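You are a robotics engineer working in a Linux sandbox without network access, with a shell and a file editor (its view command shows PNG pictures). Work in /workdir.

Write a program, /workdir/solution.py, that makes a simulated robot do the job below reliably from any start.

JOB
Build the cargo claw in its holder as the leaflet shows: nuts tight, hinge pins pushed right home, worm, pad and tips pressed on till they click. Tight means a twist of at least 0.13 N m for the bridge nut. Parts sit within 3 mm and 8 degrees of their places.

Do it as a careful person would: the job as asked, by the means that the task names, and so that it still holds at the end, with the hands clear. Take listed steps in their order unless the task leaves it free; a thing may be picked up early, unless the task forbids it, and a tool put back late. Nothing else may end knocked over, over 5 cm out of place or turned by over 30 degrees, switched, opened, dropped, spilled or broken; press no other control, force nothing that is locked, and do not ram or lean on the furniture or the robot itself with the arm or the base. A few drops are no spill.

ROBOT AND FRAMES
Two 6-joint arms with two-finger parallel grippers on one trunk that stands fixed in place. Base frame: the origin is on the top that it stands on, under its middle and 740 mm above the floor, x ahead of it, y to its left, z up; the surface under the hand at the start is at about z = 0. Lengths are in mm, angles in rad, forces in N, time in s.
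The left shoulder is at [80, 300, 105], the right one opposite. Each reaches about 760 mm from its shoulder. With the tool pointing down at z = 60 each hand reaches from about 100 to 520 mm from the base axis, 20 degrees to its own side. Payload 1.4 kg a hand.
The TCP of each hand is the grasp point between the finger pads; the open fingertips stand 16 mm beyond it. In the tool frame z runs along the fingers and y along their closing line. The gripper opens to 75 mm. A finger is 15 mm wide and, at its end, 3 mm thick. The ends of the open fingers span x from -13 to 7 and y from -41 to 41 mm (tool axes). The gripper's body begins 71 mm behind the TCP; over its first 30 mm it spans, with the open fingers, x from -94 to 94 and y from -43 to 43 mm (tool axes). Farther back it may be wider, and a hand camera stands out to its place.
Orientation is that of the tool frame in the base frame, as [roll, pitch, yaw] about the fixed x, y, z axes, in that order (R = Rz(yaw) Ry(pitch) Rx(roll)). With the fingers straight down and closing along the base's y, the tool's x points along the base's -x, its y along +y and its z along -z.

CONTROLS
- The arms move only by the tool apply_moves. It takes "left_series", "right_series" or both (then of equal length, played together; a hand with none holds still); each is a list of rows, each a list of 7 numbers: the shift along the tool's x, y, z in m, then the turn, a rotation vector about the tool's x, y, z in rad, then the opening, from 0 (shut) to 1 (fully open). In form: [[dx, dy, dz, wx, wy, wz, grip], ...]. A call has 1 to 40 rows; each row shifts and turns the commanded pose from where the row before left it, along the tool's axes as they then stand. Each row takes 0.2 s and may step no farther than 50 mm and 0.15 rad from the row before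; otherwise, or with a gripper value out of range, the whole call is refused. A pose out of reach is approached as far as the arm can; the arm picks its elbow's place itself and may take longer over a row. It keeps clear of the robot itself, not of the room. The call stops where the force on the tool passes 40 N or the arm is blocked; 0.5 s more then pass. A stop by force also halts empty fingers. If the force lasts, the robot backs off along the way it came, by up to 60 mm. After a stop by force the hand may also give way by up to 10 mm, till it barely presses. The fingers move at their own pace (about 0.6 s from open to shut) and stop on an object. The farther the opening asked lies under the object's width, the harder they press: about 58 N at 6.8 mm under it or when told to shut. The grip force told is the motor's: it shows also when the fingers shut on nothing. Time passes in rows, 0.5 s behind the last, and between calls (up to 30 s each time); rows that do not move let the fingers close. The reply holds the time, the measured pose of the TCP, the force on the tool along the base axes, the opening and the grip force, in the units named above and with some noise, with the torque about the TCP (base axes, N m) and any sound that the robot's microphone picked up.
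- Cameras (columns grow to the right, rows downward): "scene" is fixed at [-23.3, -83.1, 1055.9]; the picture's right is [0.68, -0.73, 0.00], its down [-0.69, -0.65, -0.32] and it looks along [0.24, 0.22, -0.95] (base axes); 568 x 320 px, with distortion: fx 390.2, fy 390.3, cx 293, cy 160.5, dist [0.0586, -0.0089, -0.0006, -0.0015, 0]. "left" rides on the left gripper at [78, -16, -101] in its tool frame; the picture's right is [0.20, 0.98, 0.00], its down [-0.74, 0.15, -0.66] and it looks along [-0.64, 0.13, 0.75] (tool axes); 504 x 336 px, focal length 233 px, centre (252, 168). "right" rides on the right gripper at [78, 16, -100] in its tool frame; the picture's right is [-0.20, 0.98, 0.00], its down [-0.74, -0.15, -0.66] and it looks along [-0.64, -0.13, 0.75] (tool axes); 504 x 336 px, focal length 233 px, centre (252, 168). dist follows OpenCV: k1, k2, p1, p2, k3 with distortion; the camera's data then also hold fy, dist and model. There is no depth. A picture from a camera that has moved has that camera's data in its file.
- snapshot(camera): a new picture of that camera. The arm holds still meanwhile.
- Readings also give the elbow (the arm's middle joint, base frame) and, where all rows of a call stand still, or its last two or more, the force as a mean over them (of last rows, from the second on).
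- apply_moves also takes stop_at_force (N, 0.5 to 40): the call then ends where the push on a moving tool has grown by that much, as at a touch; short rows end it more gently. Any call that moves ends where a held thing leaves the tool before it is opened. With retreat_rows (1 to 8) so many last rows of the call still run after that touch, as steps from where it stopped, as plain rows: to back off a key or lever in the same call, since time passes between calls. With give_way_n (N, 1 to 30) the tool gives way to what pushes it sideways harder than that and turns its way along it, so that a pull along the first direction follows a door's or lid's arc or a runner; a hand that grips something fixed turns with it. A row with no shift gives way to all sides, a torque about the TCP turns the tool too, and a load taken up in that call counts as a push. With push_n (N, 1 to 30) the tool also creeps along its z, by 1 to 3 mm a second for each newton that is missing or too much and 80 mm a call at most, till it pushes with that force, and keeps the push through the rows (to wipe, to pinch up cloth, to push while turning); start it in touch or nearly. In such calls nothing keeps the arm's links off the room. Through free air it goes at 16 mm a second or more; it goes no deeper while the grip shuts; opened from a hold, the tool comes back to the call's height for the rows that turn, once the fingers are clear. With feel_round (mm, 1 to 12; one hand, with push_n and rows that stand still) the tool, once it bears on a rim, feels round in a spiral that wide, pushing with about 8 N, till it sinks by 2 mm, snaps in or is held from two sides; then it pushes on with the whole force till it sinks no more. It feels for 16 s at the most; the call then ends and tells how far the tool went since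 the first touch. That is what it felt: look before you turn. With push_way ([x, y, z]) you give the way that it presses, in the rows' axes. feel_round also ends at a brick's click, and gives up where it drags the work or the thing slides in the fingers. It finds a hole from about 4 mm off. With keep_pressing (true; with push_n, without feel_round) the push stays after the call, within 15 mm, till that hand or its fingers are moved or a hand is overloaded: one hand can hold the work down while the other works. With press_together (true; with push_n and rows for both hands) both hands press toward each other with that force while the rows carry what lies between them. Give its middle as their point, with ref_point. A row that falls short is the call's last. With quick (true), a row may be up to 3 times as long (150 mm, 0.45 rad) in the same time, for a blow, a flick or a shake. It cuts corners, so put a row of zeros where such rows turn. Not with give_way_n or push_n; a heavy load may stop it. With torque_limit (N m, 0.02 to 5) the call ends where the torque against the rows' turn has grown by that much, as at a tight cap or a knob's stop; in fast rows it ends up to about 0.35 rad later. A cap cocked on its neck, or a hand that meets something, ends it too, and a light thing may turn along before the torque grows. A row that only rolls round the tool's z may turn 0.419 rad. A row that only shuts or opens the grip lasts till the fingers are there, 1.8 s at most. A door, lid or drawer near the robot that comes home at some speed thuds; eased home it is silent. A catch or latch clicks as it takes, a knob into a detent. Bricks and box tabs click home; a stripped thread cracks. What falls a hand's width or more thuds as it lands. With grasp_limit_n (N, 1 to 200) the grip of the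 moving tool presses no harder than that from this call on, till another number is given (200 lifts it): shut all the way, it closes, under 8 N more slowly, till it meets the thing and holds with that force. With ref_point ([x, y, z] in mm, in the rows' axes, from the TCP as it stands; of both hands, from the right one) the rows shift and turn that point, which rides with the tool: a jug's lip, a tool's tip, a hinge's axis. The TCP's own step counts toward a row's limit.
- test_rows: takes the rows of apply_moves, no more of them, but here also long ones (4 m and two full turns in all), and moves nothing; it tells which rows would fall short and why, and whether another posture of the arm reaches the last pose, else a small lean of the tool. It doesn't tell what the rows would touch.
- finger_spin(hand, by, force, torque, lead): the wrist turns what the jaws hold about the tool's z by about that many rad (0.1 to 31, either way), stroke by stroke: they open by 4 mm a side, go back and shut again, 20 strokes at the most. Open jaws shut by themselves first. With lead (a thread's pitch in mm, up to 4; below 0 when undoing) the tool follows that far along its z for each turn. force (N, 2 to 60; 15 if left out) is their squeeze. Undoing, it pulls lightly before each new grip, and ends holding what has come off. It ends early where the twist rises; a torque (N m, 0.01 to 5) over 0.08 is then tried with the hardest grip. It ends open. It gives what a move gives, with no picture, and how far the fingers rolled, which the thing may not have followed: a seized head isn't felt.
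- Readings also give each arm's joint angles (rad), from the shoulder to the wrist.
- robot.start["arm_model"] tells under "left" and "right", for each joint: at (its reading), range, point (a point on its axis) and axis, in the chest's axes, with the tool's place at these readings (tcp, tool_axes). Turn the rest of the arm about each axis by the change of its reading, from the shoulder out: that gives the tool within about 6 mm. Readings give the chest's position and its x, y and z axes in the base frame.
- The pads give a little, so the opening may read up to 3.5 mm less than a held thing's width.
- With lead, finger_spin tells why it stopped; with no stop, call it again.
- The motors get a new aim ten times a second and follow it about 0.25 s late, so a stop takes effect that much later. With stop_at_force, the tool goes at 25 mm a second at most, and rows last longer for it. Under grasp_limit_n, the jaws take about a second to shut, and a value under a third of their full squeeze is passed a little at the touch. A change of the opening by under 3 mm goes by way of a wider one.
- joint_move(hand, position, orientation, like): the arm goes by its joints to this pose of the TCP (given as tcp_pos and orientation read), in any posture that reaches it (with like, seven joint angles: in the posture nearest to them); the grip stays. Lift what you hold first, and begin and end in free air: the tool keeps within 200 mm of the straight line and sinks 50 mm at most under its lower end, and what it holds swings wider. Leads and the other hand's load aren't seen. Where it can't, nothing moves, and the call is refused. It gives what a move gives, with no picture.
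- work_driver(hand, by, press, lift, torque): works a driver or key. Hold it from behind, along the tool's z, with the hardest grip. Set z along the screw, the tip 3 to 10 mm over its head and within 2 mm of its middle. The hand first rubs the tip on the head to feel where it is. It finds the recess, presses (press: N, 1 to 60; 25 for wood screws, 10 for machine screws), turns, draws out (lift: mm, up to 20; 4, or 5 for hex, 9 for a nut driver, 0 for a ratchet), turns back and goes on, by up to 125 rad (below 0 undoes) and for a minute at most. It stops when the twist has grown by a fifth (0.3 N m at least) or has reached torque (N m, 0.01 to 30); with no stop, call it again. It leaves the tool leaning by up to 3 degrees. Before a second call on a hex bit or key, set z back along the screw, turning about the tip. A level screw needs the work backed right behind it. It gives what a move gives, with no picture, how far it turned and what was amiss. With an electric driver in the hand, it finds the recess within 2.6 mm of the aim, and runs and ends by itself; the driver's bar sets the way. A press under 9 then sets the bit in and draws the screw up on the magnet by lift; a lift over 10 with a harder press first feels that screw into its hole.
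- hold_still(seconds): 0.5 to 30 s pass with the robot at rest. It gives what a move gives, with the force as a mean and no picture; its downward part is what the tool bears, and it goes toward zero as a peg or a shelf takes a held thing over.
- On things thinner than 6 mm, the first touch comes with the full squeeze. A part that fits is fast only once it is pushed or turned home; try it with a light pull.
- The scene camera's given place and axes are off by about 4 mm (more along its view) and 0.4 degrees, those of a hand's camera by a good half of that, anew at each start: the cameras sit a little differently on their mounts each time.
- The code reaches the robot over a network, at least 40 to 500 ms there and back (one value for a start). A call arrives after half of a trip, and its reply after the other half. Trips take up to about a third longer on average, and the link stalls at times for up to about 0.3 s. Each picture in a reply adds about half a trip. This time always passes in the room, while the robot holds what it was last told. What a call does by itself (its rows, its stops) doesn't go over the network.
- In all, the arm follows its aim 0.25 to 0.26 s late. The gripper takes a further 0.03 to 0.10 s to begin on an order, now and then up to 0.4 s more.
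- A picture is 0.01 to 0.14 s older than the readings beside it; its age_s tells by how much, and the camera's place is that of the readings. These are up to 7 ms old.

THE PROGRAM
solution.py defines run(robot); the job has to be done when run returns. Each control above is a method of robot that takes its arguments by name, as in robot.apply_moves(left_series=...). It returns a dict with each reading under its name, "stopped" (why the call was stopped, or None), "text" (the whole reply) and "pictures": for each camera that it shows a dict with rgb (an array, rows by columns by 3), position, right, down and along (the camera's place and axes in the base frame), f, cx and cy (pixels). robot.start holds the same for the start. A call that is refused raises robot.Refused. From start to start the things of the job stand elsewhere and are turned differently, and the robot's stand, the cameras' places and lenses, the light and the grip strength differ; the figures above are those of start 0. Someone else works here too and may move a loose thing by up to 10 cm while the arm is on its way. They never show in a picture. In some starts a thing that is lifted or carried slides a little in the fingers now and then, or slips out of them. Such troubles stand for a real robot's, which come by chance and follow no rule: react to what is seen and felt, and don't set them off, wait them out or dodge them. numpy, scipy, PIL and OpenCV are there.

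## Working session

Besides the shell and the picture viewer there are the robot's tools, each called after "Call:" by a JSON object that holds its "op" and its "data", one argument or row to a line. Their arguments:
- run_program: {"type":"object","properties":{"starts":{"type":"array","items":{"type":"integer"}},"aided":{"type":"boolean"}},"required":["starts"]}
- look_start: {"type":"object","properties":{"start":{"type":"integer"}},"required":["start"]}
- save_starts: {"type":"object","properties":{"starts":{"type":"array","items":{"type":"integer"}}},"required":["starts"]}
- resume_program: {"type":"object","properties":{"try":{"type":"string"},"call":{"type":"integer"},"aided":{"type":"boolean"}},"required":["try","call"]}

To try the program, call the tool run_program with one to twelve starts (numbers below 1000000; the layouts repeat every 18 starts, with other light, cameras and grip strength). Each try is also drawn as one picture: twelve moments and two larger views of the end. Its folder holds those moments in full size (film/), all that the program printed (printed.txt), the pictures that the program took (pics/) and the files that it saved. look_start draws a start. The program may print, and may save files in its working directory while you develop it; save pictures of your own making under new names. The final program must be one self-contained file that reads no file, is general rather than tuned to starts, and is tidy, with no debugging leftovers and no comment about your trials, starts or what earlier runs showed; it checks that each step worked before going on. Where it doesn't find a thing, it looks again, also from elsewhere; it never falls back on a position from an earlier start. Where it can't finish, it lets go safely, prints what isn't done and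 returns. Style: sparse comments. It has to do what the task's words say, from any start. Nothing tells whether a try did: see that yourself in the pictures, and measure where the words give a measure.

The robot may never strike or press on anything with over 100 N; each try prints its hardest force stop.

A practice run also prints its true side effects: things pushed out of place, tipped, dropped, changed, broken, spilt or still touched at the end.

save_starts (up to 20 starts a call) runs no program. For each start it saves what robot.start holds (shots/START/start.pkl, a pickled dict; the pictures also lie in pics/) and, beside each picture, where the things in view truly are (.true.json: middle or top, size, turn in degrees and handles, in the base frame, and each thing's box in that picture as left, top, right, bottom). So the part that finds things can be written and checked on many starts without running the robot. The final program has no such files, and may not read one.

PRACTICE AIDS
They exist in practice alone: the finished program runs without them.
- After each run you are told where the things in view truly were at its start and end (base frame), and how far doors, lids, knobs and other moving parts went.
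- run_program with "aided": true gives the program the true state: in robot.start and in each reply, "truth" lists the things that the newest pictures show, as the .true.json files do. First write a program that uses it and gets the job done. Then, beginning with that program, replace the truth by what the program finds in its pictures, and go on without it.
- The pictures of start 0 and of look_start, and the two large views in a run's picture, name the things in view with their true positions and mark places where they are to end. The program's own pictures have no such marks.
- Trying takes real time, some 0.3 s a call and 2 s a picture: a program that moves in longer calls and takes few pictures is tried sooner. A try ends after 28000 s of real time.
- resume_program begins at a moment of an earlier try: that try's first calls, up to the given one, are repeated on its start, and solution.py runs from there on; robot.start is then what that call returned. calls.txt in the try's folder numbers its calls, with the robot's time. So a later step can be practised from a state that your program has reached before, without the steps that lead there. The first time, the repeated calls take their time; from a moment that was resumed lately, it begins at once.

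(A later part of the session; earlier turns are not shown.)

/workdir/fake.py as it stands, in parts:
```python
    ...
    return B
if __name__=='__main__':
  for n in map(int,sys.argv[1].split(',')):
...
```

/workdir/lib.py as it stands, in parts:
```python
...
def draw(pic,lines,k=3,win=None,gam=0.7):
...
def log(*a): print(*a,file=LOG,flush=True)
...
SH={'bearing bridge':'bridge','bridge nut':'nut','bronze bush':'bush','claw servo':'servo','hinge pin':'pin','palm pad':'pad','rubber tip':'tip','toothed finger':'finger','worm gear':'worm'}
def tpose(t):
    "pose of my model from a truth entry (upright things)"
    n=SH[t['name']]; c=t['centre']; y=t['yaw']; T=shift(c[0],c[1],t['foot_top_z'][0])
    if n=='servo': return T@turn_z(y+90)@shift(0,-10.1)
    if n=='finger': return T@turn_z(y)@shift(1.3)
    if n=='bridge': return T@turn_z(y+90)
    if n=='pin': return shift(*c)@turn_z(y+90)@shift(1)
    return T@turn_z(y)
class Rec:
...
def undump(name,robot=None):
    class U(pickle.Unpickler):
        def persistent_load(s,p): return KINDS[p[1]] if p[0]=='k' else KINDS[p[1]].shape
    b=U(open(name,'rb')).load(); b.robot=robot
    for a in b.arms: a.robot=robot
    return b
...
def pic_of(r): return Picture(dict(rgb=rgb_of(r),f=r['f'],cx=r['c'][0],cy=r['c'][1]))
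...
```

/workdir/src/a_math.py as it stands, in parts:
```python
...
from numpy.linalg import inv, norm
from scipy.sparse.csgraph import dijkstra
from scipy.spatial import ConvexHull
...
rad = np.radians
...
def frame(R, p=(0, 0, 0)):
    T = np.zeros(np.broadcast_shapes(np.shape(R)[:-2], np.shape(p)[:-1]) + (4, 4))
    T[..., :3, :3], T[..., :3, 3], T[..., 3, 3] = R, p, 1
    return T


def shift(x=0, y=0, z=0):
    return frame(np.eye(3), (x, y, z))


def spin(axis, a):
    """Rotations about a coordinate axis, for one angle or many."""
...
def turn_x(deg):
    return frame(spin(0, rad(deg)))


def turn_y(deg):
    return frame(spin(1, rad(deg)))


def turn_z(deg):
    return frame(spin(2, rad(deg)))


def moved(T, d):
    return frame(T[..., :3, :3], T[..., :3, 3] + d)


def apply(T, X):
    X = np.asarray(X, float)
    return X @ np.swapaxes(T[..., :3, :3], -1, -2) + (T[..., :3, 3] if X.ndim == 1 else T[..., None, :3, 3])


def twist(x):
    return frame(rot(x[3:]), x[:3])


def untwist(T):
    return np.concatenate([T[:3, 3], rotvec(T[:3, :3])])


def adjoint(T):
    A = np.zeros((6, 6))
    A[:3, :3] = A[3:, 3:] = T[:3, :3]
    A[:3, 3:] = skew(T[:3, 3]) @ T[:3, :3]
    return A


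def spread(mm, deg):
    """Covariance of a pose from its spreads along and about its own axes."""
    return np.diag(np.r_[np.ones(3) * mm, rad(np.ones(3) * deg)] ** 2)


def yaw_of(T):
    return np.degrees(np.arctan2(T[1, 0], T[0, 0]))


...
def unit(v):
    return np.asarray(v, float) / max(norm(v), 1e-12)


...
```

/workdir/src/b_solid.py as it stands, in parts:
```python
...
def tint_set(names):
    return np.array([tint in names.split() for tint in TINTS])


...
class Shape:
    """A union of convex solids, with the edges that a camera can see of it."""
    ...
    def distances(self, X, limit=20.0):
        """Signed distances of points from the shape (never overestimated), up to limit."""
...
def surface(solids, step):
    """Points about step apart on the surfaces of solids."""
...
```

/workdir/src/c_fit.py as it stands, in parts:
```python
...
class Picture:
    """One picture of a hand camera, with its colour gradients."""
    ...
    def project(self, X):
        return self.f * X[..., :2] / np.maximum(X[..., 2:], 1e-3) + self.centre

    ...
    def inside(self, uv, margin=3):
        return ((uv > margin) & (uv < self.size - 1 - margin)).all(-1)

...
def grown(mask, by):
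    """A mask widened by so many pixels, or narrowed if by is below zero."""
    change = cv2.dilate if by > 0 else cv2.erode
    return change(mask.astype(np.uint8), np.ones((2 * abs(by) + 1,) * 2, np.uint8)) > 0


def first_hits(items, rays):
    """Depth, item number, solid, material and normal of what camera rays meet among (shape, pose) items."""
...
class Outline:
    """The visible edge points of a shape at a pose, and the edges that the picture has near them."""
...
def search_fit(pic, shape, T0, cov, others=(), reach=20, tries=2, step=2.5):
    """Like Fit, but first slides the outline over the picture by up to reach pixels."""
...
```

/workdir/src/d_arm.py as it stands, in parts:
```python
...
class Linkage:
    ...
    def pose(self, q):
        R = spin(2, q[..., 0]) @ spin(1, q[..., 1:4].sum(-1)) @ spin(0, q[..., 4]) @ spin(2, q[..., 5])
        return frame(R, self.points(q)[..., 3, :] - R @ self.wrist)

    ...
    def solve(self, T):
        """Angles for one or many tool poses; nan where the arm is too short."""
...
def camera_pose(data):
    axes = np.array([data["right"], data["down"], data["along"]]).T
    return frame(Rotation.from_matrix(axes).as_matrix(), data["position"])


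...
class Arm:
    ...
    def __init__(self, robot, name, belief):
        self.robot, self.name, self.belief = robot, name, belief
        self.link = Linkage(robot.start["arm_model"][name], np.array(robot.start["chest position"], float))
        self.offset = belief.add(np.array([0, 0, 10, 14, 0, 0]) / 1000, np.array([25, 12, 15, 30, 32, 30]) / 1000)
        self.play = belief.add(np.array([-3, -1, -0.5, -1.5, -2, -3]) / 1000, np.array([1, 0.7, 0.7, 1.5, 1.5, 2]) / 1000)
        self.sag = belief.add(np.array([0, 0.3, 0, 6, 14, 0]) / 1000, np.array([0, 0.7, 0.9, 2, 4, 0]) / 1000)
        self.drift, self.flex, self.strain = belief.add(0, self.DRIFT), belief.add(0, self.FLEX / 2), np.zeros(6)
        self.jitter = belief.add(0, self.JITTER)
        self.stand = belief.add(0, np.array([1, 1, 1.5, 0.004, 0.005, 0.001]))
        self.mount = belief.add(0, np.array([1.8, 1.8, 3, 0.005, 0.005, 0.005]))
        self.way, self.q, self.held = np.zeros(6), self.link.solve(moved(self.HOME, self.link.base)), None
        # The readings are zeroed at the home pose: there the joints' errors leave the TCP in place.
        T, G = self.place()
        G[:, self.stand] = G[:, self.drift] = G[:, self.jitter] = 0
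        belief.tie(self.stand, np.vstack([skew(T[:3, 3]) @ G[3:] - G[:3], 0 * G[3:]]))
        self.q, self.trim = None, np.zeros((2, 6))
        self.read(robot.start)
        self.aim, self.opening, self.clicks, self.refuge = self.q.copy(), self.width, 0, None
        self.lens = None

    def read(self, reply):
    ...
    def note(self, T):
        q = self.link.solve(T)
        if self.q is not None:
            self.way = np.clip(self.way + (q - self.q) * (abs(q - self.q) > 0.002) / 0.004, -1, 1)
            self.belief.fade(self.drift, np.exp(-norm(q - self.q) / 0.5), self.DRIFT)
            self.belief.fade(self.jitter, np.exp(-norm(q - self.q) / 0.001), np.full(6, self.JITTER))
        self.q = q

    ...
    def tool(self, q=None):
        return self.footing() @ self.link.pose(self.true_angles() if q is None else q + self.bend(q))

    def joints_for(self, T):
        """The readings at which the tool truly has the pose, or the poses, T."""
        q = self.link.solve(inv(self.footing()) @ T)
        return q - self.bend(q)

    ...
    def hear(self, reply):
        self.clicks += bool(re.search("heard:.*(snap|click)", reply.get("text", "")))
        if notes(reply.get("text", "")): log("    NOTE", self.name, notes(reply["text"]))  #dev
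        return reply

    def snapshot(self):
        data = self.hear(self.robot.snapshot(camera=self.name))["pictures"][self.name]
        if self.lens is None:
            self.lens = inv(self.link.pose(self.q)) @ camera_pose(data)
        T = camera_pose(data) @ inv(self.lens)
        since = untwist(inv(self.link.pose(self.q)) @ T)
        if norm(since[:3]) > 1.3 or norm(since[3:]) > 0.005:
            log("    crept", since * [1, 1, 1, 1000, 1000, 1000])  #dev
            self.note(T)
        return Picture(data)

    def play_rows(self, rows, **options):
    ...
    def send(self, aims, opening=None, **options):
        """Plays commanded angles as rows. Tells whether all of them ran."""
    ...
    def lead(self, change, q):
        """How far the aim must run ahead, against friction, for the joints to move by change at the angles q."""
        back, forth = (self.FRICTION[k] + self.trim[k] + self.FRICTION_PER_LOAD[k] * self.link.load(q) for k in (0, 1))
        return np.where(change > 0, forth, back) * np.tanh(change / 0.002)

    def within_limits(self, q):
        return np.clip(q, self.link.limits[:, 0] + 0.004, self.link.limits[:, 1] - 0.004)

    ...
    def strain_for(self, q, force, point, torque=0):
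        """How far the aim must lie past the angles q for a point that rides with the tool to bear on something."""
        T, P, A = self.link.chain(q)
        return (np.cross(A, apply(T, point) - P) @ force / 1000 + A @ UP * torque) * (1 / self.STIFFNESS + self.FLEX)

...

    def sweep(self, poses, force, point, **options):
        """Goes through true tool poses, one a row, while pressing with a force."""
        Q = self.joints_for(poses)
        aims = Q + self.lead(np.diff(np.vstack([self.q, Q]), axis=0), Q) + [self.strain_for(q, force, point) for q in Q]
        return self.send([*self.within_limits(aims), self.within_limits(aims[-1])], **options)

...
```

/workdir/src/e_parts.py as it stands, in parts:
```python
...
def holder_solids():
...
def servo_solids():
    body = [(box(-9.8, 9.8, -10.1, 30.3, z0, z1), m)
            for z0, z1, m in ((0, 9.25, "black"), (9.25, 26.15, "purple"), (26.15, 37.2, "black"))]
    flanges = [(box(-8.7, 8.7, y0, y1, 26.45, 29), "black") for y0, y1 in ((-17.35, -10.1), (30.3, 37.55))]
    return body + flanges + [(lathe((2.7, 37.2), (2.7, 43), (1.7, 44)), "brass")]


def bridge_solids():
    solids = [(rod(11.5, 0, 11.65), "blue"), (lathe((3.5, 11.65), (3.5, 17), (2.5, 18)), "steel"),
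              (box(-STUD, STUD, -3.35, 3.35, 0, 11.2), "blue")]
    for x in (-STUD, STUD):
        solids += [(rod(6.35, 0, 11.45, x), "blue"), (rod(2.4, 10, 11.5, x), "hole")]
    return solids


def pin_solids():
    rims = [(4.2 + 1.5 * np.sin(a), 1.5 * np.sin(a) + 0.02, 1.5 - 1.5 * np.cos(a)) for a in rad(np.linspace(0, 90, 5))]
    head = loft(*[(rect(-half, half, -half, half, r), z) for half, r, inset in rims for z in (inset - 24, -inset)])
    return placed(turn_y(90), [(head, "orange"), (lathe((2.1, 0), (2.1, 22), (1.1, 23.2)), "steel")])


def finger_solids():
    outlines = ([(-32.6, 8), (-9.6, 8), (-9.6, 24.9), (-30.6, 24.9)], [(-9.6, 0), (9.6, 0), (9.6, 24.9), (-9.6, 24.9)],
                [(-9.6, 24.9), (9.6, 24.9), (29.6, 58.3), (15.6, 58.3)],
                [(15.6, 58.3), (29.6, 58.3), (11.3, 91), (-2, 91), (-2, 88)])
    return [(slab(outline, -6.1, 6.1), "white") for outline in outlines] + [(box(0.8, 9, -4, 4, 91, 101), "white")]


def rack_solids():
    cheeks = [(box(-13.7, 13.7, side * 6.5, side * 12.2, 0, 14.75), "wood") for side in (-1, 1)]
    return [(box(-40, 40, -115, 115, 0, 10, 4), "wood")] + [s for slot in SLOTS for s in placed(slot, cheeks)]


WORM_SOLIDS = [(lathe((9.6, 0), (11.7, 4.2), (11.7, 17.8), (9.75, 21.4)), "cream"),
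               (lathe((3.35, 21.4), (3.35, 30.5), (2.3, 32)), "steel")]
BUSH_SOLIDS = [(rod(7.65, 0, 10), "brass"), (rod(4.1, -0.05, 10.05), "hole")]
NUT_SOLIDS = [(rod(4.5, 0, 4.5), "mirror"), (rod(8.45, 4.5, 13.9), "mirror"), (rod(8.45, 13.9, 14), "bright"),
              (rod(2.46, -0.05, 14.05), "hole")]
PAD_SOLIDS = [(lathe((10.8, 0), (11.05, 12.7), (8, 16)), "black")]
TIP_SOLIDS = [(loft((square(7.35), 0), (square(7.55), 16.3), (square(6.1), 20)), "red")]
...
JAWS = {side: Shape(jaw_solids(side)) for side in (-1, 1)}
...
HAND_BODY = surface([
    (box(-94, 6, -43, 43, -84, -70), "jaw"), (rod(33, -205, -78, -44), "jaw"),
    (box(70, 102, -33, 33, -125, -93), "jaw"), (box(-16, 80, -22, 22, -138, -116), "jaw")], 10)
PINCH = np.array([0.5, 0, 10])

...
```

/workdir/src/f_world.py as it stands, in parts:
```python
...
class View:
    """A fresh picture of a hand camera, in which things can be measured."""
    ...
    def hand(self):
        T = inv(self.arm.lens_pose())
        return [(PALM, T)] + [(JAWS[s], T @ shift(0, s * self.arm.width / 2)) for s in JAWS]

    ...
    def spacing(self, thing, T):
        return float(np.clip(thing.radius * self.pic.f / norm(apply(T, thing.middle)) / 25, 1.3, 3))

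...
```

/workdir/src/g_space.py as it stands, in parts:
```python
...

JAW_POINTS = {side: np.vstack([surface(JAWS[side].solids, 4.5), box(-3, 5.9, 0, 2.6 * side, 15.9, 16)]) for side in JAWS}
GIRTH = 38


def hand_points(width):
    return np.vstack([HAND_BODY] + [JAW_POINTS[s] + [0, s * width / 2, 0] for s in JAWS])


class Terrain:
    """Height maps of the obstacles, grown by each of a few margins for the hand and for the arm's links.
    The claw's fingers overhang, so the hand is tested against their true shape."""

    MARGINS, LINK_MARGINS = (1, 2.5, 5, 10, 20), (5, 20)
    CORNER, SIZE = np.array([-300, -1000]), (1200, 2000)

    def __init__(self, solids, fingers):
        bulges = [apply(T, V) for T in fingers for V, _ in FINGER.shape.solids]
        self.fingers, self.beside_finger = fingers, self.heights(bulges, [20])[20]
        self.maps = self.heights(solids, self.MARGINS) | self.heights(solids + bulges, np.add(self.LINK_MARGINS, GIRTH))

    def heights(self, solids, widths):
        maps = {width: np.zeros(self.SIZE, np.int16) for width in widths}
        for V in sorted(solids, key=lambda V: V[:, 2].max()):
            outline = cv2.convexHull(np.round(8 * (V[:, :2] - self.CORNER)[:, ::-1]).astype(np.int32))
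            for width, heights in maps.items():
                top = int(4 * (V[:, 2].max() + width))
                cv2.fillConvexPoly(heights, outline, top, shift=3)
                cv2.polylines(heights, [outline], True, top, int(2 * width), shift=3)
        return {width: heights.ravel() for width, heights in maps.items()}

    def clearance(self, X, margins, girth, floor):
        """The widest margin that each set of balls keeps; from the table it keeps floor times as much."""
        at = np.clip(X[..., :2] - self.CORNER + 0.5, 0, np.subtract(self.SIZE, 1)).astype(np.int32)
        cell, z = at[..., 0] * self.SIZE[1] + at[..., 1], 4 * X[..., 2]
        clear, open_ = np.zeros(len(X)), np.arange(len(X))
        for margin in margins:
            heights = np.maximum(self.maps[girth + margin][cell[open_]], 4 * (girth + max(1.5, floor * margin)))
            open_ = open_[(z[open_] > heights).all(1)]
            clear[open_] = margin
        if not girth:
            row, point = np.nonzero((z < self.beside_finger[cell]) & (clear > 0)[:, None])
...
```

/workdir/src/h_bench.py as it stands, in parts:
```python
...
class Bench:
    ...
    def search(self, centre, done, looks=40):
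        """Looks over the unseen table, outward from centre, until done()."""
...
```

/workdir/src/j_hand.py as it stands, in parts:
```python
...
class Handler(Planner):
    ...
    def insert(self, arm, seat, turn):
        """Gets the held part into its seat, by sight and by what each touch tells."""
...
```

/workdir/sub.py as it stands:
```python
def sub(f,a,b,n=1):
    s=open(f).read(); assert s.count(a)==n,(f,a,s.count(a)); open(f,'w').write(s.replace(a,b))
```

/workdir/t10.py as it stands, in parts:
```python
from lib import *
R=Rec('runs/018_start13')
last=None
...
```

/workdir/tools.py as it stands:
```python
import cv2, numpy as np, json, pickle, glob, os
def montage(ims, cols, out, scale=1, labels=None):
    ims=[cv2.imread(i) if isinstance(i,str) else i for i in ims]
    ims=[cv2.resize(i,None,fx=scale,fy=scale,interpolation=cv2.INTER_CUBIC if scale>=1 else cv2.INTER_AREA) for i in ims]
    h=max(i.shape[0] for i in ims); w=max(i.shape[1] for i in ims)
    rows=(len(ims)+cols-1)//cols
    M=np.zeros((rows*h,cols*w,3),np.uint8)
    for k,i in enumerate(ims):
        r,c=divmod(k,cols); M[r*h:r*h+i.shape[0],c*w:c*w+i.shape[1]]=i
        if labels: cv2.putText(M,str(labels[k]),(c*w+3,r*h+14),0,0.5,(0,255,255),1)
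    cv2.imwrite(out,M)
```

View /workdir/v/a.png

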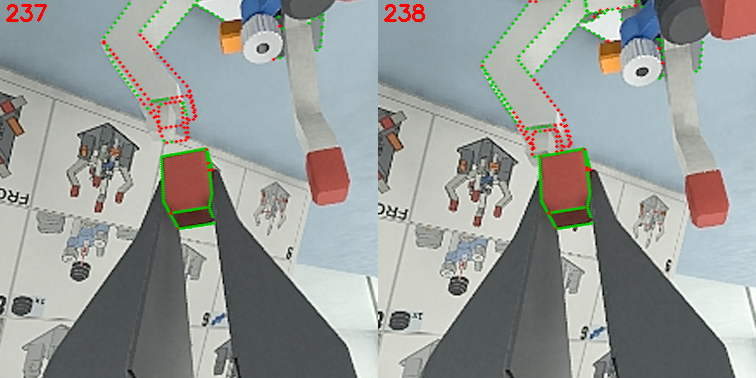

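```bash
cd /workdir && cat sub.py && cp -r src bak/src_2240 && python - <<'E'
import re,glob,collections
c=collections.defaultdict(list)
for f in glob.glob('runs/018_*/log.txt'):
    kind=None; n=0
    for l in open(f):
        if l.startswith('MOVE'): kind=l.split()[2]
        if l.startswith('  aligned'): n=0
        if l.startswith('  pressed'):
            n+=1
            m=re.findall(r'\[([^\]]*)\]',l)
            if l.strip().endswith((' 1',' 2')): c[kind].append(round(float(m[1].split()[2])))
for k,v in c.items(): print(k,sorted(v))
E
python - <<'E'
import sys; sys.path.insert(0,'/workdir')
from sub import sub
f='/workdir/src/d_arm.py'
sub(f,'''        self.aim, self.opening, self.clicks, self.refuge = self.q.copy(), self.width, 0, None
        self.lens = None
''','''        self.aim, self.opening, self.clicked, self.refuge = self.q.copy(), self.width, False, None
        self.lens, self.camera_sums = None, 0.01 * np.eye(6, 8)
''')
sub(f,'''        self.clicks += bool(re.search("heard:.*(snap|click)", reply.get("text", "")))
''','''        for sound in re.findall("snap|click|pop", " ".join(re.findall("heard:.*", reply.get("text", "")))):
            self.clicked = sound != "pop"
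''')
sub(f,'''        if self.lens is None:
            self.lens = inv(self.link.pose(self.q)) @ camera_pose(data)
        T = camera_pose(data) @ inv(self.lens)
        since = untwist(inv(self.link.pose(self.q)) @ T)
        if norm(since[:3]) > 1.3 or norm(since[3:]) > 0.005:
            log("    crept", since * [1, 1, 1, 1000, 1000, 1000])  #dev
            self.note(T)
        return Picture(data)
''','''        T = self.link.pose(self.q)
        if self.lens is None:
            self.lens = inv(T) @ camera_pose(data)
        # The camera's given pose has steady errors in tool and base axes; the rest is creep since the last reading.
        off = untwist(inv(T) @ camera_pose(data) @ inv(self.lens)).reshape(2, 3).T
        A = np.c_[np.eye(3), T[:3, :3].T]
        gain = A @ inv(self.camera_sums[:, :6])
        creep = (off - gain @ self.camera_sums[:, 6:]).T
        if (norm(creep, axis=1) > np.sqrt(1 + np.trace(gain @ A.T)) * np.array([0.9, 0.004])).any():
            log("    crept", creep.ravel() * [1, 1, 1, 1000, 1000, 1000])  #dev
            self.note(T @ twist(creep.ravel()))
        else:
            self.camera_sums += A.T @ np.c_[A, off]
        return Picture(data)
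''')
sub(f,'''    def sweep(self, poses''','''    def rock(self, force, sides, point):
        """Presses at a point that is held from all sides, while a sideways force goes round twice."""
        q, turn = self.joints_for(self.tool()), np.linspace(0, 4 * np.pi, 17)
        swell = np.minimum(np.minimum(turn, turn[::-1]) / 1.5, 1)
        strains = [self.strain_for(q, force + side, point) for side in (swell * [np.cos(turn), np.sin(turn)]).T @ sides]
        aims = self.within_limits(q + strains + self.lead(np.diff(strains, axis=0, prepend=0), q))
        return self.send([(self.aim + aims[0]) / 2, *aims, aims[-1]])

    def sweep(self, poses''')
E
grep -n "clicks" src/*.py fake.py | grep -v "seat.clicks and\|self.clicks, self.sinks" | cut -c1-150
```

```text
def sub(f,a,b,n=1):
    s=open(f).read(); assert s.count(a)==n,(f,a,s.count(a)); open(f,'w').write(s.replace(a,b))
worm [1, 2, 5, 6, 7, 8, 8, 8, 8, 9, 9]
pad [1, 1, 2, 7, 8, 8, 8, 8, 8, 9, 9, 10]
tip [7, 8, 10, 10, 10, 10, 10, 10, 11, 11, 11, 11, 11, 11, 12, 12, 12, 12, 12, 12, 12, 12, 12, 12, 12, 12, 13, 13, 13, 17]
src/i_plan.py:15:    def __init__(self, kind, parent, T, ledges=(), presses=(5,), clicks=False, sinks=0, way=-UP, nose=(0, 0, 0),
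src/j_hand.py:216:        """Moves the held part on until it clicks, bears on something or is deep enough to sink by itself."""
src/j_hand.py:224:            log("  pressed", free, offset, arm.force, arm.clicks)  #dev
src/j_hand.py:261:        part, arm.clicks = arm.held, 0
src/j_hand.py:277:                if arm.clicks if seat.clicks else not stop and offset[2] < 2.2 + 0.3 * len(misses):
src/j_hand.py:281:                ledge = stop or (ledge if seat.clicks else Ledge(offset[2], np.array([3.0, 3.0]), np.zeros(2)))
fake.py:21:                if CUR['stop']==0 and seat.clicks: a.clicks+=1
```

```bash
cd /workdir && python - <<'E'
import sys; sys.path.insert(0,'/workdir')
from sub import sub
f='/workdir/src/g_space.py'
sub(f,'''JAW_POINTS = {side: np.vstack([surface(JAWS[side].solids, 4.5), box(-3, 5.9, 0, 2.6 * side, 15.9, 16)]) for side in JAWS}
GIRTH = 38


def hand_points(width):
    return np.vstack([HAND_BODY] + [JAW_POINTS[s] + [0, s * width / 2, 0] for s in JAWS])
''','''GIRTH = 38
''')
f='/workdir/src/e_parts.py'
s=open(f).read(); i=s.index('PINCH = np.array')
s=s[:i]+'''JAW_POINTS = {side: np.vstack([surface(JAWS[side].solids, 4.5), box(-3, 5.9, 0, 2.6 * side, 15.9, 16)]) for side in JAWS}
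PINCH = np.array([0.5, 0, 10])
TABLE = 0.6


def hand_points(width):
    return np.vstack([HAND_BODY] + [JAW_POINTS[s] + [0, s * width / 2, 0] for s in JAWS])


def pointing(heading, lean):
    """A tool that points down with its jaws' slopes toward heading, and leans that way."""
    return turn_z(heading) @ turn_y(180 - lean)


def grips(width, points, headings=(0,), cost=0.0):
    """Tool poses in a part's frame, each with the part's width there and a cost."""
    return [(shift(*point) @ pointing(heading, lean) @ shift(*-PINCH), width,
             cost + 0.2 * k + ((lean - 10) / 35) ** 2 + (max(lean - 28, 0) / 12) ** 2)
            for k, point in enumerate(points) for heading in headings for lean in range(-45, 51, 5)]


def side_grips(width, points, headings=(0,), slant=0):
    """Grips from the side and from below, for a part that has fallen over."""
    return [(shift(*point) @ turn_y(slant) @ pointing(heading, lean) @ shift(z=-2) @ shift(*-PINCH), width, 8 + 0.5 * k)
            for k, point in enumerate(points) for heading in headings for lean in range(45, 316, 10)]


def folds(n, turn=turn_z):
    return [turn(360 * k / n) for k in range(n)]


def resting(T, points):
    """A pose moved up or down until the lowest of some points is on the table."""
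    return moved(T, UP * (TABLE - apply(T, points)[:, 2].min()))


class Kind:
    """A sort of thing: its shape and leading tints, the turns that leave it the same, and its grips."""

    def __init__(self, name, solids, key, turns, holds=(), count=1, headings=range(0, 360, 20), side=turn_y(90)):
        self.name, self.shape, self.key, self.count = name, Shape(solids), tint_set(key), count
        self.turns, self.round = np.array(turns), len(turns) > 4
        self.middle = (self.shape.V.min(0) + self.shape.V.max(0)) / 2
        self.radius = norm(self.shape.V - self.middle, axis=1).max()
        self.upright, self.side = (resting(np.eye(4), self.shape.V) if holds else np.eye(4)), resting(side, self.shape.V)
        self.period = 360 / sum(turn[2, 2] > 0.99 for turn in turns)
        self.rests = [turn_z(heading) @ self.upright for heading in headings if heading < self.period]
        if holds:
            self.grips, self.widths, self.costs = (np.array(column) for column in zip(*filter(self.fits, holds)))
            self.points = surface(solids, 4)

    def fits(self, hold):
        """Whether the hand touches the part with its pads alone, there and on its way in."""
        T, width, _ = hold
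        places = (T, width + 2), (T, width + 8), (T @ shift(z=-7), width + 4), (T @ shift(z=-14), width + 4)
        return all(self.shape.distances(apply(U, hand_points(gap)), 1).min() > 0 for U, gap in places)

    def stands(self, T):
        return (T @ self.turns)[:, 2, 2].max() > 0.985

    def about_middle(self, mm, deg):
        """Covariance of a pose that is unsure in every way that shows."""
        A = adjoint(shift(*self.middle))
        return A @ spread(mm, [deg, deg, 0.01 if self.round else deg]) @ A.T


HOLDER = Kind("holder", holder_solids(), "dark", folds(1), headings=range(-40, 41, 10))
RACK = Kind("rack", rack_solids(), "wood brass", folds(2), headings=range(0, 180, 10))
SERVO = Kind("servo", servo_solids(), "dark purple", folds(1),
             grips(20, [(0, y, 34) for y in (10, 15, 5, 0, 20)], (90, 270)) + grips(40.6, [(0, 10.1, 38.8)], (0, 180), 2.5)
             + side_grips(40.6, [(0, 10.1, 13), (0, 10.1, 7), (-4, 10.1, 37), (4, 10.1, 37)], (0, 180))
             + side_grips(20, [(0, 22, 28), (0, -2, 28), (0, 10, 8)], (90, 270)))
WORM = Kind("worm", WORM_SOLIDS, "light", folds(24), grips(23.4, [(0, 0, 13), (0, 0, 17)]) + side_grips(23.4, [(0, 0, 13)]))
BUSH = Kind("bush", BUSH_SOLIDS, "brass", folds(24), grips(15.6, [(0, 0, 9.5)]) + side_grips(15.6, [(0, 0, 7)]))
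BRIDGE = Kind("bridge", bridge_solids(), "blue", folds(2),
              grips(23.2, [(0, 0, 9.8)]) + grips(66.7, [(0, 0, 9.8)], (90,), 5)
              + side_grips(23.2, [(0, 0, 7)]) + side_grips(66.7, [(0, 0, 7)], (90,)), side=turn_x(90))
NUT = Kind("nut", NUT_SOLIDS, "light", folds(24), grips(17, [(0, 0, 12)]) + side_grips(17, [(0, 0, 10)]), 2)
PAD = Kind("pad", PAD_SOLIDS, "dark", folds(24), grips(22, [(0, 0, 10)]) + side_grips(22, [(0, 0, 9)]))
FINGER = Kind("finger", finger_solids(), "light", folds(1),
              grips(12, [(11, 0, 42), (17, 0, 51), (21, 0, 60), (15, 0, 71), (9, 0, 82)], (0, 180))
              + side_grips(12.2, [(16.5, 0, 69), (12.5, 0, 76)], (90, 270), -30)
              + side_grips(14, [(9.5, 0, 39), (14, 0, 45.5)], (90, 270), 34), 4, headings=(), side=turn_x(90))
PIN = Kind("pin", pin_solids(), "orange", folds(4, turn_x), grips(11.8, [(x, 0, 3.8) for x in (-14, -18, -21)], (0, 180)), 4)
TIP = Kind("tip", TIP_SOLIDS, "red", folds(4), grips(15, [(0, 0, 11)]) + side_grips(15, [(0, 0, 11)]), 4)
PARTS = [SERVO, WORM, BUSH, BRIDGE, NUT, PAD, FINGER, PIN, TIP]
'''
open(f,'w').write(s)
E
cat > t12.py <<'E'
import time; t0=time.time()
from lib import *
print('load',time.time()-t0)
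import collections
for k in PARTS:
    d=collections.defaultdict(list)
    for g,w,c in zip(k.grips,k.widths,k.costs):
        side=c>=8 and (g[2,2]>-0.72 and abs(c*2-round(c*2))<1e-9)
        p=apply(g,PINCH+[0,0,2*side]); 
        y=g[:3,1]; up=unit(UP-y*y[2]); a=np.degrees(np.arctan2(g[:3,2]@np.cross(y,up),-g[:3,2]@up))
        d[(w,tuple(p.round().astype(int).tolist()),tuple(y.round(1).tolist()),bool(side))].append(int(round(a)))
    print(k.name,len(k.grips),len(k.rests),k.period)
    for key,v in d.items():
        if (len(v)!=20 and not key[3]) or (key[3] and len(v)!=28): print('   ',key[0],key[1],key[2],'S' if key[3] else '',len(v),*( ['missing']+sorted(set(range(-45,51,5))-set(v)) if not key[3] else v))
E
OMP_NUM_THREADS=1 python t12.py | cut -c1-190
```

```text
Traceback (most recent call last):
  File "/workdir/t12.py", line 2, in <module>
    from lib import *
  File "/workdir/lib.py", line 3, in <module>
    for _f in sorted(glob.glob('/workdir/src/*.py')): exec(compile(open(_f).read(),_f,'exec'))
                                                      ~~~~^^^^^^^^^^^^^^^^^^^^^^^^^^^^^^^^^^^^
  File "/workdir/src/e_parts.py", line 151, in <module>
    SERVO = Kind("servo", servo_solids(), "dark purple", folds(1),
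  File "/workdir/src/e_parts.py", line 131, in __init__
    self.grips, self.widths, self.costs = (np.array(column) for column in zip(*filter(self.fits, holds)))
    ^^^^^^^^^^^^^^^^^^^^^^^^^^^^^^^^^^^
ValueError: not enough values to unpack (expected 3, got 0)
```

```bash
cd /workdir && sed -i 's/hand_points(gap)), 1).min/hand_points(gap)), 1.0).min/' src/e_parts.py && OMP_NUM_THREADS=1 python t12.py | cut -c1-190
```

```text
load 1.843841314315796
servo 544 18 360.0
    40.6 (0, 10, 13) (0.0, 1.0, 0.0) S 21 105 115 125 135 145 155 165 175 -175 -165 -155 -145 -135 -125 -115 -105 -95 -85 -75 -65 -55
    40.6 (0, 10, 13) (-0.0, -1.0, 0.0) S 21 105 115 125 135 145 155 165 175 -175 -165 -155 -145 -135 -125 -115 -105 -95 -85 -75 -65 -55
    40.6 (0, 10, 7) (0.0, 1.0, 0.0) S 25 75 85 95 105 115 125 135 145 155 165 175 -175 -165 -155 -145 -135 -125 -115 -105 -95 -85 -75 -65 -55 -45
    40.6 (0, 10, 7) (-0.0, -1.0, 0.0) S 25 75 85 95 105 115 125 135 145 155 165 175 -175 -165 -155 -145 -135 -125 -115 -105 -95 -85 -75 -65 -55 -45
    40.6 (-4, 10, 37) (0.0, 1.0, 0.0) S 11 45 55 65 75 85 95 105 115 125 -55 -45
    40.6 (-4, 10, 37) (-0.0, -1.0, 0.0) S 11 45 55 65 75 85 95 -85 -75 -65 -55 -45
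    40.6 (4, 10, 37) (0.0, 1.0, 0.0) S 11 45 55 65 75 85 95 -85 -75 -65 -55 -45
    40.6 (4, 10, 37) (-0.0, -1.0, 0.0) S 11 45 55 65 75 85 95 105 115 125 -55 -45
worm 68 1 15.0
bush 48 1 15.0
    15.6 (0, 0, 10) (0.0, 1.0, 0.0)  17 missing 10 20 35
    15.6 (0, 0, 9) (0.0, 1.0, 0.0)  3 missing -45 -40 -35 -30 -25 -20 -15 -10 -5 0 5 15 25 30 40 45 50
bridge 96 9 180.0
nut 48 1 15.0
pad 48 1 15.0
finger 298 0 360.0
    12.2 (16, 0, 69) (-0.9, 0.0, -0.5) S 10 65 75 85 95 105 115 -75 -65 -55 -45
    12.2 (16, 0, 69) (0.9, -0.0, 0.5) S 10 65 75 85 95 105 115 -75 -65 -55 -45
    12.2 (12, 0, 76) (-0.9, 0.0, -0.5) S 13 75 85 95 105 115 125 135 145 -95 -85 -65 -55 -45
    12.2 (13, 0, 76) (-0.9, 0.0, -0.5) S 1 -75
    12.2 (13, 0, 76) (0.9, -0.0, 0.5) S 2 75 -95
    12.2 (12, 0, 76) (0.9, -0.0, 0.5) S 12 85 95 105 115 125 135 145 -85 -75 -65 -55 -45
    14.0 (10, 0, 39) (-0.8, 0.0, 0.6) S 12 75 85 95 105 115 125 135 -85 -75 -65 -55 -45
    14.0 (10, 0, 39) (0.8, -0.0, -0.6) S 11 75 85 95 105 115 125 135 -85 -75 -55 -45
    14.0 (9, 0, 39) (0.8, -0.0, -0.6) S 1 -65
    14.0 (14, 0, 46) (-0.8, 0.0, 0.6) S 12 95 105 115 135 145 -105 -95 -85 -75 -65 -55 -45
    14.0 (14, 0, 45) (-0.8, 0.0, 0.6) S 1 125
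    14.0 (14, 0, 46) (0.8, -0.0, -0.6) S 11 95 105 115 135 145 -105 -95 -85 -75 -65 -55
    14.0 (14, 0, 45) (0.8, -0.0, -0.6) S 2 125 -45
pin 120 18 360.0
tip 48 5 90.0
```

```bash
cd /workdir && cat > src/f_zfallen.py <<'E'
# ---------------------------------------------------------------- parts that have fallen

Patch = namedtuple("Patch", "uv eye ray spot")


class Glimpse:
    """A kept picture, and those of its pixels with a kind's tints that the hand and some things do not explain."""

    def __init__(self, view, kind, things):
        self.pic, self.kind, self.camera = view.pic, kind, view.arm.camera()[0]
        self.scene = view.hand() + [(thing.shape, inv(self.camera) @ thing.pose()) for thing in things]
        width, height = self.pic.size
        rays = self.pic.rays(np.moveaxis(np.mgrid[0:height:2, 0:width:2][::-1], 0, -1).reshape(-1, 2) + 0.5)
        hits = [first_hits(self.scene, some) for some in np.array_split(rays, 12)]
        depth, _, _, material, _ = (np.concatenate(column) for column in zip(*hits))
        depth = np.minimum(depth, self.camera[2, 3] / np.maximum(-rays @ self.camera[2, :3], 0.05))
        self.depth, material = (np.kron(a.reshape(-1, (width + 1) // 2), np.ones((2, 2), int))[:height, :width] for a in (depth, material))
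        odd = [(self.pic.tints == tint) & ~grown(SHOWS[material, tint], 3) for tint in np.flatnonzero(kind.key)]
        self.odd = grown(grown(np.any(odd, 0), -1), 1)
        self.shows = SHOWS[kind.shape.material].any(0)[self.pic.tints]

    def patches(self):
        count, labels = cv2.connectedComponents(grown(self.odd, 3).astype(np.uint8))
        for label in range(1, count):
            v, u = np.nonzero((labels == label) & self.odd)
            uv, depth = np.c_[u, v], np.percentile(self.depth[v, u], 70) - 8
            size, ray = depth / self.pic.f / self.kind.radius, self.pic.rays(uv.mean(0))
            spot = apply(self.camera, ray * depth)
            if 60 < depth * norm(ray) < 520 and spot[0] > -40 and len(u) > 15:
                if len(u) * size ** 2 > 0.06 and np.ptp(uv, axis=0).max() * size < 3.2:
                    yield Patch(uv, self.camera[:3, 3], unit(spot - self.camera[:3, 3]), spot)

    @cached_property
    def ways_in(self):
        """For each pixel, the step to the nearest one that may show the kind."""
        v, u = distance_transform_edt(~grown(self.shows, 1), return_distances=False, return_indices=True)
        return np.stack([u - np.arange(u.shape[1]), v - np.arange(len(v))[:, None]], -1)

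    def misfit(self, X, patch):
        """How badly each of many sets of points covers a patch, in mm, and the shift that would help."""
        P = apply(inv(self.camera), X).astype(np.float32)
        uv, scale = self.pic.project(P).astype(np.float32), P[:, :1, 2:] / self.pic.f
        u, v = np.moveaxis(np.clip(uv + 0.5, 0, self.pic.size - 1).astype(int), -1, 0)
        strays = self.ways_in[v, u] * scale * (self.pic.inside(uv) & (P[..., 2] < self.depth[v, u] + 6))[..., None]
        pixels = patch.uv[::len(patch.uv) // 50 + 1].astype(np.float32)
        nearest = ((uv * uv).sum(-1)[:, None] - 2 * pixels @ np.swapaxes(uv, 1, 2)).argmin(-1)
        bare = (pixels - np.take_along_axis(uv, nearest[..., None], 1)) * scale
        cost = sum(np.minimum(norm(steps, axis=2), 10).mean(1) for steps in (strays, bare))
        return cost, (strays.mean(1) + bare.mean(1)) @ self.camera[:3, :2].T


def meeting(patches):
    """The point nearest to the lines of sight of some patches."""
    weights = [1.03 * np.eye(3) - np.outer(patch.ray, patch.ray) for patch in patches]
    return np.linalg.solve(sum(weights), sum(W @ patch.spot for W, patch in zip(weights, patches)))


def rough_poses(kind, sightings, count=14):
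    """The poses, in any attitude, whose outlines best cover the patches of some (glimpse, patch) pairs."""
    ups = []
    for tilt, way in itertools.product(range(0, 91 if kind is BUSH else 181, 30), range(0, 360, 30)):
        R = (turn_y(tilt) @ turn_z(way))[:3, :3]
        if all(((R @ kind.turns[:, :3, :3])[:, 2] @ other[2]).max() < 0.99 for other in ups):
            ups.append(R)
    R = np.array([spin(2, rad(heading)) @ up for up in ups for heading in range(0, 360, 20)
                  if heading < kind.period or abs(up[2, 2]) < 0.99])
    points = kind.points[::len(kind.points) // 150 + 1]
    W = frame(R, meeting([patch for _, patch in sightings]) - R @ points.mean(0))
    for _ in range(6):
        costs, shifts = zip(*(glimpse.misfit(apply(W, points), patch) for glimpse, patch in sightings))
        W = moved(W, 1.5 * np.mean(shifts, 0))
    return W[np.argsort(sum(costs))[:count]]


def fine_pose(kind, glimpses, W):
    """Fits a pose to the edges in one glimpse after another. Returns a rating of it, and the pose."""
    cov = kind.about_middle(4, 12)
    for reach in (7, 3):
        scores = []
        for glimpse in glimpses:
            T = inv(glimpse.camera) @ W
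            fit = search_fit(glimpse.pic, kind.shape, T, cov, glimpse.scene, reach, step=View.spacing(glimpse, kind, T))
            if fit.count > 15 and fit.score > 0.3:
                W, cov = glimpse.camera @ fit.T, fit.cov + kind.about_middle(0.8, 2.5)
            scores.append(fit.score if fit.count > 15 else 0.4)
    return np.mean(scores), W


def fallen_pose(kind, sightings):
    """The best rated pose for some sightings, and its rating."""
    rated = []
    for W in rough_poses(kind, sightings):
        score, W = fine_pose(kind, [glimpse for glimpse, _ in sightings], W)
        X = apply(W[None], kind.points)
        misfit = np.mean([glimpse.misfit(X, patch)[0] for glimpse, patch in sightings])
        rated.append((score - 0.05 * max(misfit - 1, 0) - 0.03 * max(-2 - X[..., 2].min(), 0), W))
        log("    fallen %.2f %.2f" % (score, misfit), apply(W, kind.middle), W[2, :3], "%.0f" % yaw_of(W), "low %.1f" % X[..., 2].min())  #dev
    return max(rated, key=lambda pair: pair[0])
E
sed -i 's/^from scipy.sparse.csgraph import dijkstra/from scipy.ndimage import distance_transform_edt\nfrom scipy.sparse.csgraph import dijkstra/' src/a_math.py
cat > t13.py <<'E'
"offline test of the fallen-part fit on recorded pictures"
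from lib import *
class FakeArm:
    def __init__(s,r,lens): s.C=r['C']; s.width=r['w'][r['h']=='right']; s.l=lens; s.belief=None
    def camera(s): return s.C,None
    def lens_pose(s): return s.l
def test(run,kind,ids,spot,bench='end.pkl'):
    R=Rec('runs/'+run); b=undump(f'runs/{run}/{bench}'); S=[]
    for i in ids:
        r=R.rec[i]; v=View(FakeArm(r,b.arms[r['h']=='right'].lens_pose()),b.things,pic_of(r))
        t0=time.time(); g=Glimpse(v,kind,[b.holder,b.rack]); P=list(g.patches())
        print(i,'%.2f s'%(time.time()-t0),[p.spot.round().tolist() for p in P],[(t['centre'],t['yaw'],t['foot_top_z']) for t in r['truth'] or [] if SH.get(t['name'])==kind.name and norm(np.subtract(t['centre'][:2],spot[:2]))<40])
        P=[p for p in P if norm(p.spot[:2]-spot[:2])<45]
        if P: S.append((g,min(P,key=lambda p:norm(p.spot-spot))))
    t0=time.time(); s,W=fallen_pose(kind,S[:3]); print(s,'%.1f s'%(time.time()-t0))
    ims=[]
    for g,p in S[:3]:
        l=Outline(g.pic,kind.shape,inv(g.camera)@W,g.scene); c=p.uv.mean(0); ims.append(draw(g.pic,[(l.uv,(0,255,0))],3,(c[0]-60,c[1]-60,120,120)))
    return np.hstack(ims+[0*ims[0]]*(3-len(ims)))
if __name__=='__main__':
    ims=[test('018_start3',TIP,[241,242,243,244],np.array([273,-300,8.])),test('018_start1',SERVO,range(42,46),np.array([325,190,50.]))]
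    R=Rec('runs/018_start9'); ids=[i for i,r in enumerate(R.rec) if any('finger' in t['name'] and t['centre'][2]<12 for t in r['truth'] or [])]; print(ids)
    ims.append(test('018_start9',FINGER,ids[:5],np.array([103,-111,6.])))
    cv2.imwrite('v/a.png',np.vstack(ims))
E
OMP_NUM_THREADS=1 python t13.py 2>&1 | cut -c1-220
```

```text
241 0.07 s [[271.0, -300.0, 7.0], [485.0, -190.0, 7.0], [532.0, -170.0, 7.0], [486.0, -146.0, 7.0], [533.0, -120.0, 6.0], [542.0, -27.0, 5.0], [561.0, 11.0, 6.0], [541.0, 14.0, 5.0]] [([273.0, -300.0, 8.0], -178.0, [0.0,
242 0.04 s [[271.0, -305.0, 3.0]] [([273.0, -300.0, 8.0], -178.0, [0.0, 15.0])]
243 0.05 s [[273.0, -302.0, 6.0]] [([273.0, -300.0, 8.0], -178.0, [0.0, 15.0])]
244 0.04 s [[506.0, -163.0, 5.0], [594.0, -166.0, 4.0], [507.0, -207.0, 4.0], [275.0, -304.0, 4.0]] [([273.0, -300.0, 8.0], -178.0, [0.0, 15.0])]
    fallen 0.78 1.14 [ 272.71 -301.87    6.79] [-0.99  0.08  0.07] -131 low -1.8
    fallen 0.78 1.14 [ 272.71 -301.86    6.84] [-0.99  0.08  0.07] -131 low -1.8
    fallen 0.78 1.14 [ 272.71 -301.86    6.82] [-0.99  0.08  0.07] -131 low -1.8
    fallen 0.84 1.13 [ 272.8  -302.14    6.01] [-1.   -0.08 -0.06] -126 low -2.4
    fallen 0.66 1.11 [ 271.68 -302.56    7.4 ] [-0.52  0.35 -0.78] -12 low -5.7
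    fallen 0.78 1.15 [ 272.69 -301.91    6.66] [-0.99  0.08  0.07] -132 low -2.0
    fallen 0.66 1.05 [ 273.24 -301.62    6.58] [-0.09  0.35 -0.93] 93 low -5.4
    fallen 0.78 1.16 [ 272.68 -301.92    6.64] [-0.99  0.08  0.07] -132 low -2.0
    fallen 0.66 1.18 [ 272.23 -302.59    7.3 ] [-0.31  0.33  0.89] -168 low -6.3
    fallen 0.66 1.05 [ 273.22 -301.65    6.5 ] [-0.09  0.34 -0.93] 93 low -5.5
    fallen 0.67 1.05 [ 273.22 -301.66    6.46] [-0.09  0.34 -0.94] 93 low -5.5
    fallen 0.78 1.15 [ 272.71 -301.87    6.81] [-0.99  0.08  0.07] -131 low -1.8
    fallen 0.78 1.15 [ 272.69 -301.91    6.67] [-0.99  0.08  0.08] -132 low -2.0
    fallen 0.78 1.14 [ 272.72 -301.85    6.89] [-0.99  0.08  0.07] -131 low -1.7
0.8220903037777273 1.7 s
42 0.08 s [[560.0, -424.0, 6.0], [329.0, -362.0, 21.0], [655.0, -103.0, 6.0]] []
43 0.07 s [] []
44 0.08 s [[559.0, -421.0, 6.0], [332.0, -359.0, 22.0]] []
45 0.08 s [] []
Traceback (most recent call last):
ValueError: not enough values to unpack (expected 2, got 0)

During handling of the above exception, another exception occurred:

Traceback (most recent call last):
  File "/workdir/t13.py", line 21, in <module>
    ims=[test('018_start3',TIP,[241,242,243,244],np.array([273,-300,8.])),test('018_start1',SERVO,range(42,46),np.array([325,190,50.]))]
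                                                                          ~~~~^^^^^^^^^^^^^^^^^^^^^^^^^^^^^^^^^^^^^^^^^^^^^^^^^^^^^^^^^
  File "/workdir/t13.py", line 15, in test
    t0=time.time(); s,W=fallen_pose(kind,S[:3]); print(s,'%.1f s'%(time.time()-t0))
                        ~~~~~~~~~~~^^^^^^^^^^^^
  File "/workdir/src/f_zfallen.py", line 92, in fallen_pose
    for W in rough_poses(kind, sightings):
             ~~~~~~~~~~~^^^^^^^^^^^^^^^^^
  File "/workdir/src/f_zfallen.py", line 68, in rough_poses
    W = frame(R, meeting([patch for _, patch in sightings]) - R @ points.mean(0))
                 ~~~~~~~^^^^^^^^^^^^^^^^^^^^^^^^^^^^^^^^^^^
  File "/workdir/src/f_zfallen.py", line 55, in meeting
    return np.linalg.solve(sum(weights), sum(W @ patch.spot for W, patch in zip(weights, patches)))
           ~~~~~~~~~~~~~~~^^^^^^^^^^^^^^^^^^^^^^^^^^^^^^^^^^^^^^^^^^^^^^^^^^^^^^^^^^^^^^^^^^^^^^^^^
numpy.linalg.LinAlgError: 0-dimensional array given. Array must be at least two-dimensional
```

```bash
cd /workdir && sed -i 's/apply(W, kind.middle), W\[2, :3\], "%.0f" % yaw_of(W), "low/apply(W, kind.middle), W[:3, 2], W[:3, 0], "low/' src/f_zfallen.py && python - <<'E'
from lib import *
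R=Rec('runs/018_start1')
print([(i,t['centre'],t['yaw'],t['foot_top_z']) for i,r in enumerate(R.rec[:75]) if i>41 for t in r['truth'] or [] if 'servo' in t['name']][:9])
R=Rec('runs/018_start9'); print([(i,t['centre']) for i,r in enumerate(R.rec) for t in r['truth'] or [] if 'finger' in t['name'] and t['centre'][2]<12][:9])
E
```

```text
[(42, [321.0, -360.0, 53.0], -95.0, [24.0, 82.0]), (43, [321.0, -360.0, 53.0], -95.0, [24.0, 82.0]), (44, [321.0, -360.0, 53.0], -95.0, [24.0, 82.0]), (45, [321.0, -360.0, 53.0], -95.0, [24.0, 82.0]), (46, [321.0, -360.0, 53.0], -95.0, [24.0, 82.0]), (47, [321.0, -360.0, 53.0], -95.0, [24.0, 82.0]), (48, [321.0, -360.0, 53.0], -95.0, [24.0, 82.0]), (49, [321.0, -360.0, 53.0], -95.0, [24.0, 82.0]), (50, [321.0, -360.0, 53.0], -95.0, [24.0, 82.0])]
[(97, [103.0, -111.0, 6.0]), (98, [103.0, -111.0, 6.0]), (99, [103.0, -111.0, 6.0]), (100, [103.0, -111.0, 6.0]), (101, [103.0, -111.0, 6.0]), (102, [103.0, -111.0, 6.0]), (103, [103.0, -111.0, 6.0]), (104, [103.0, -111.0, 6.0]), (105, [103.0, -111.0, 6.0])]
```

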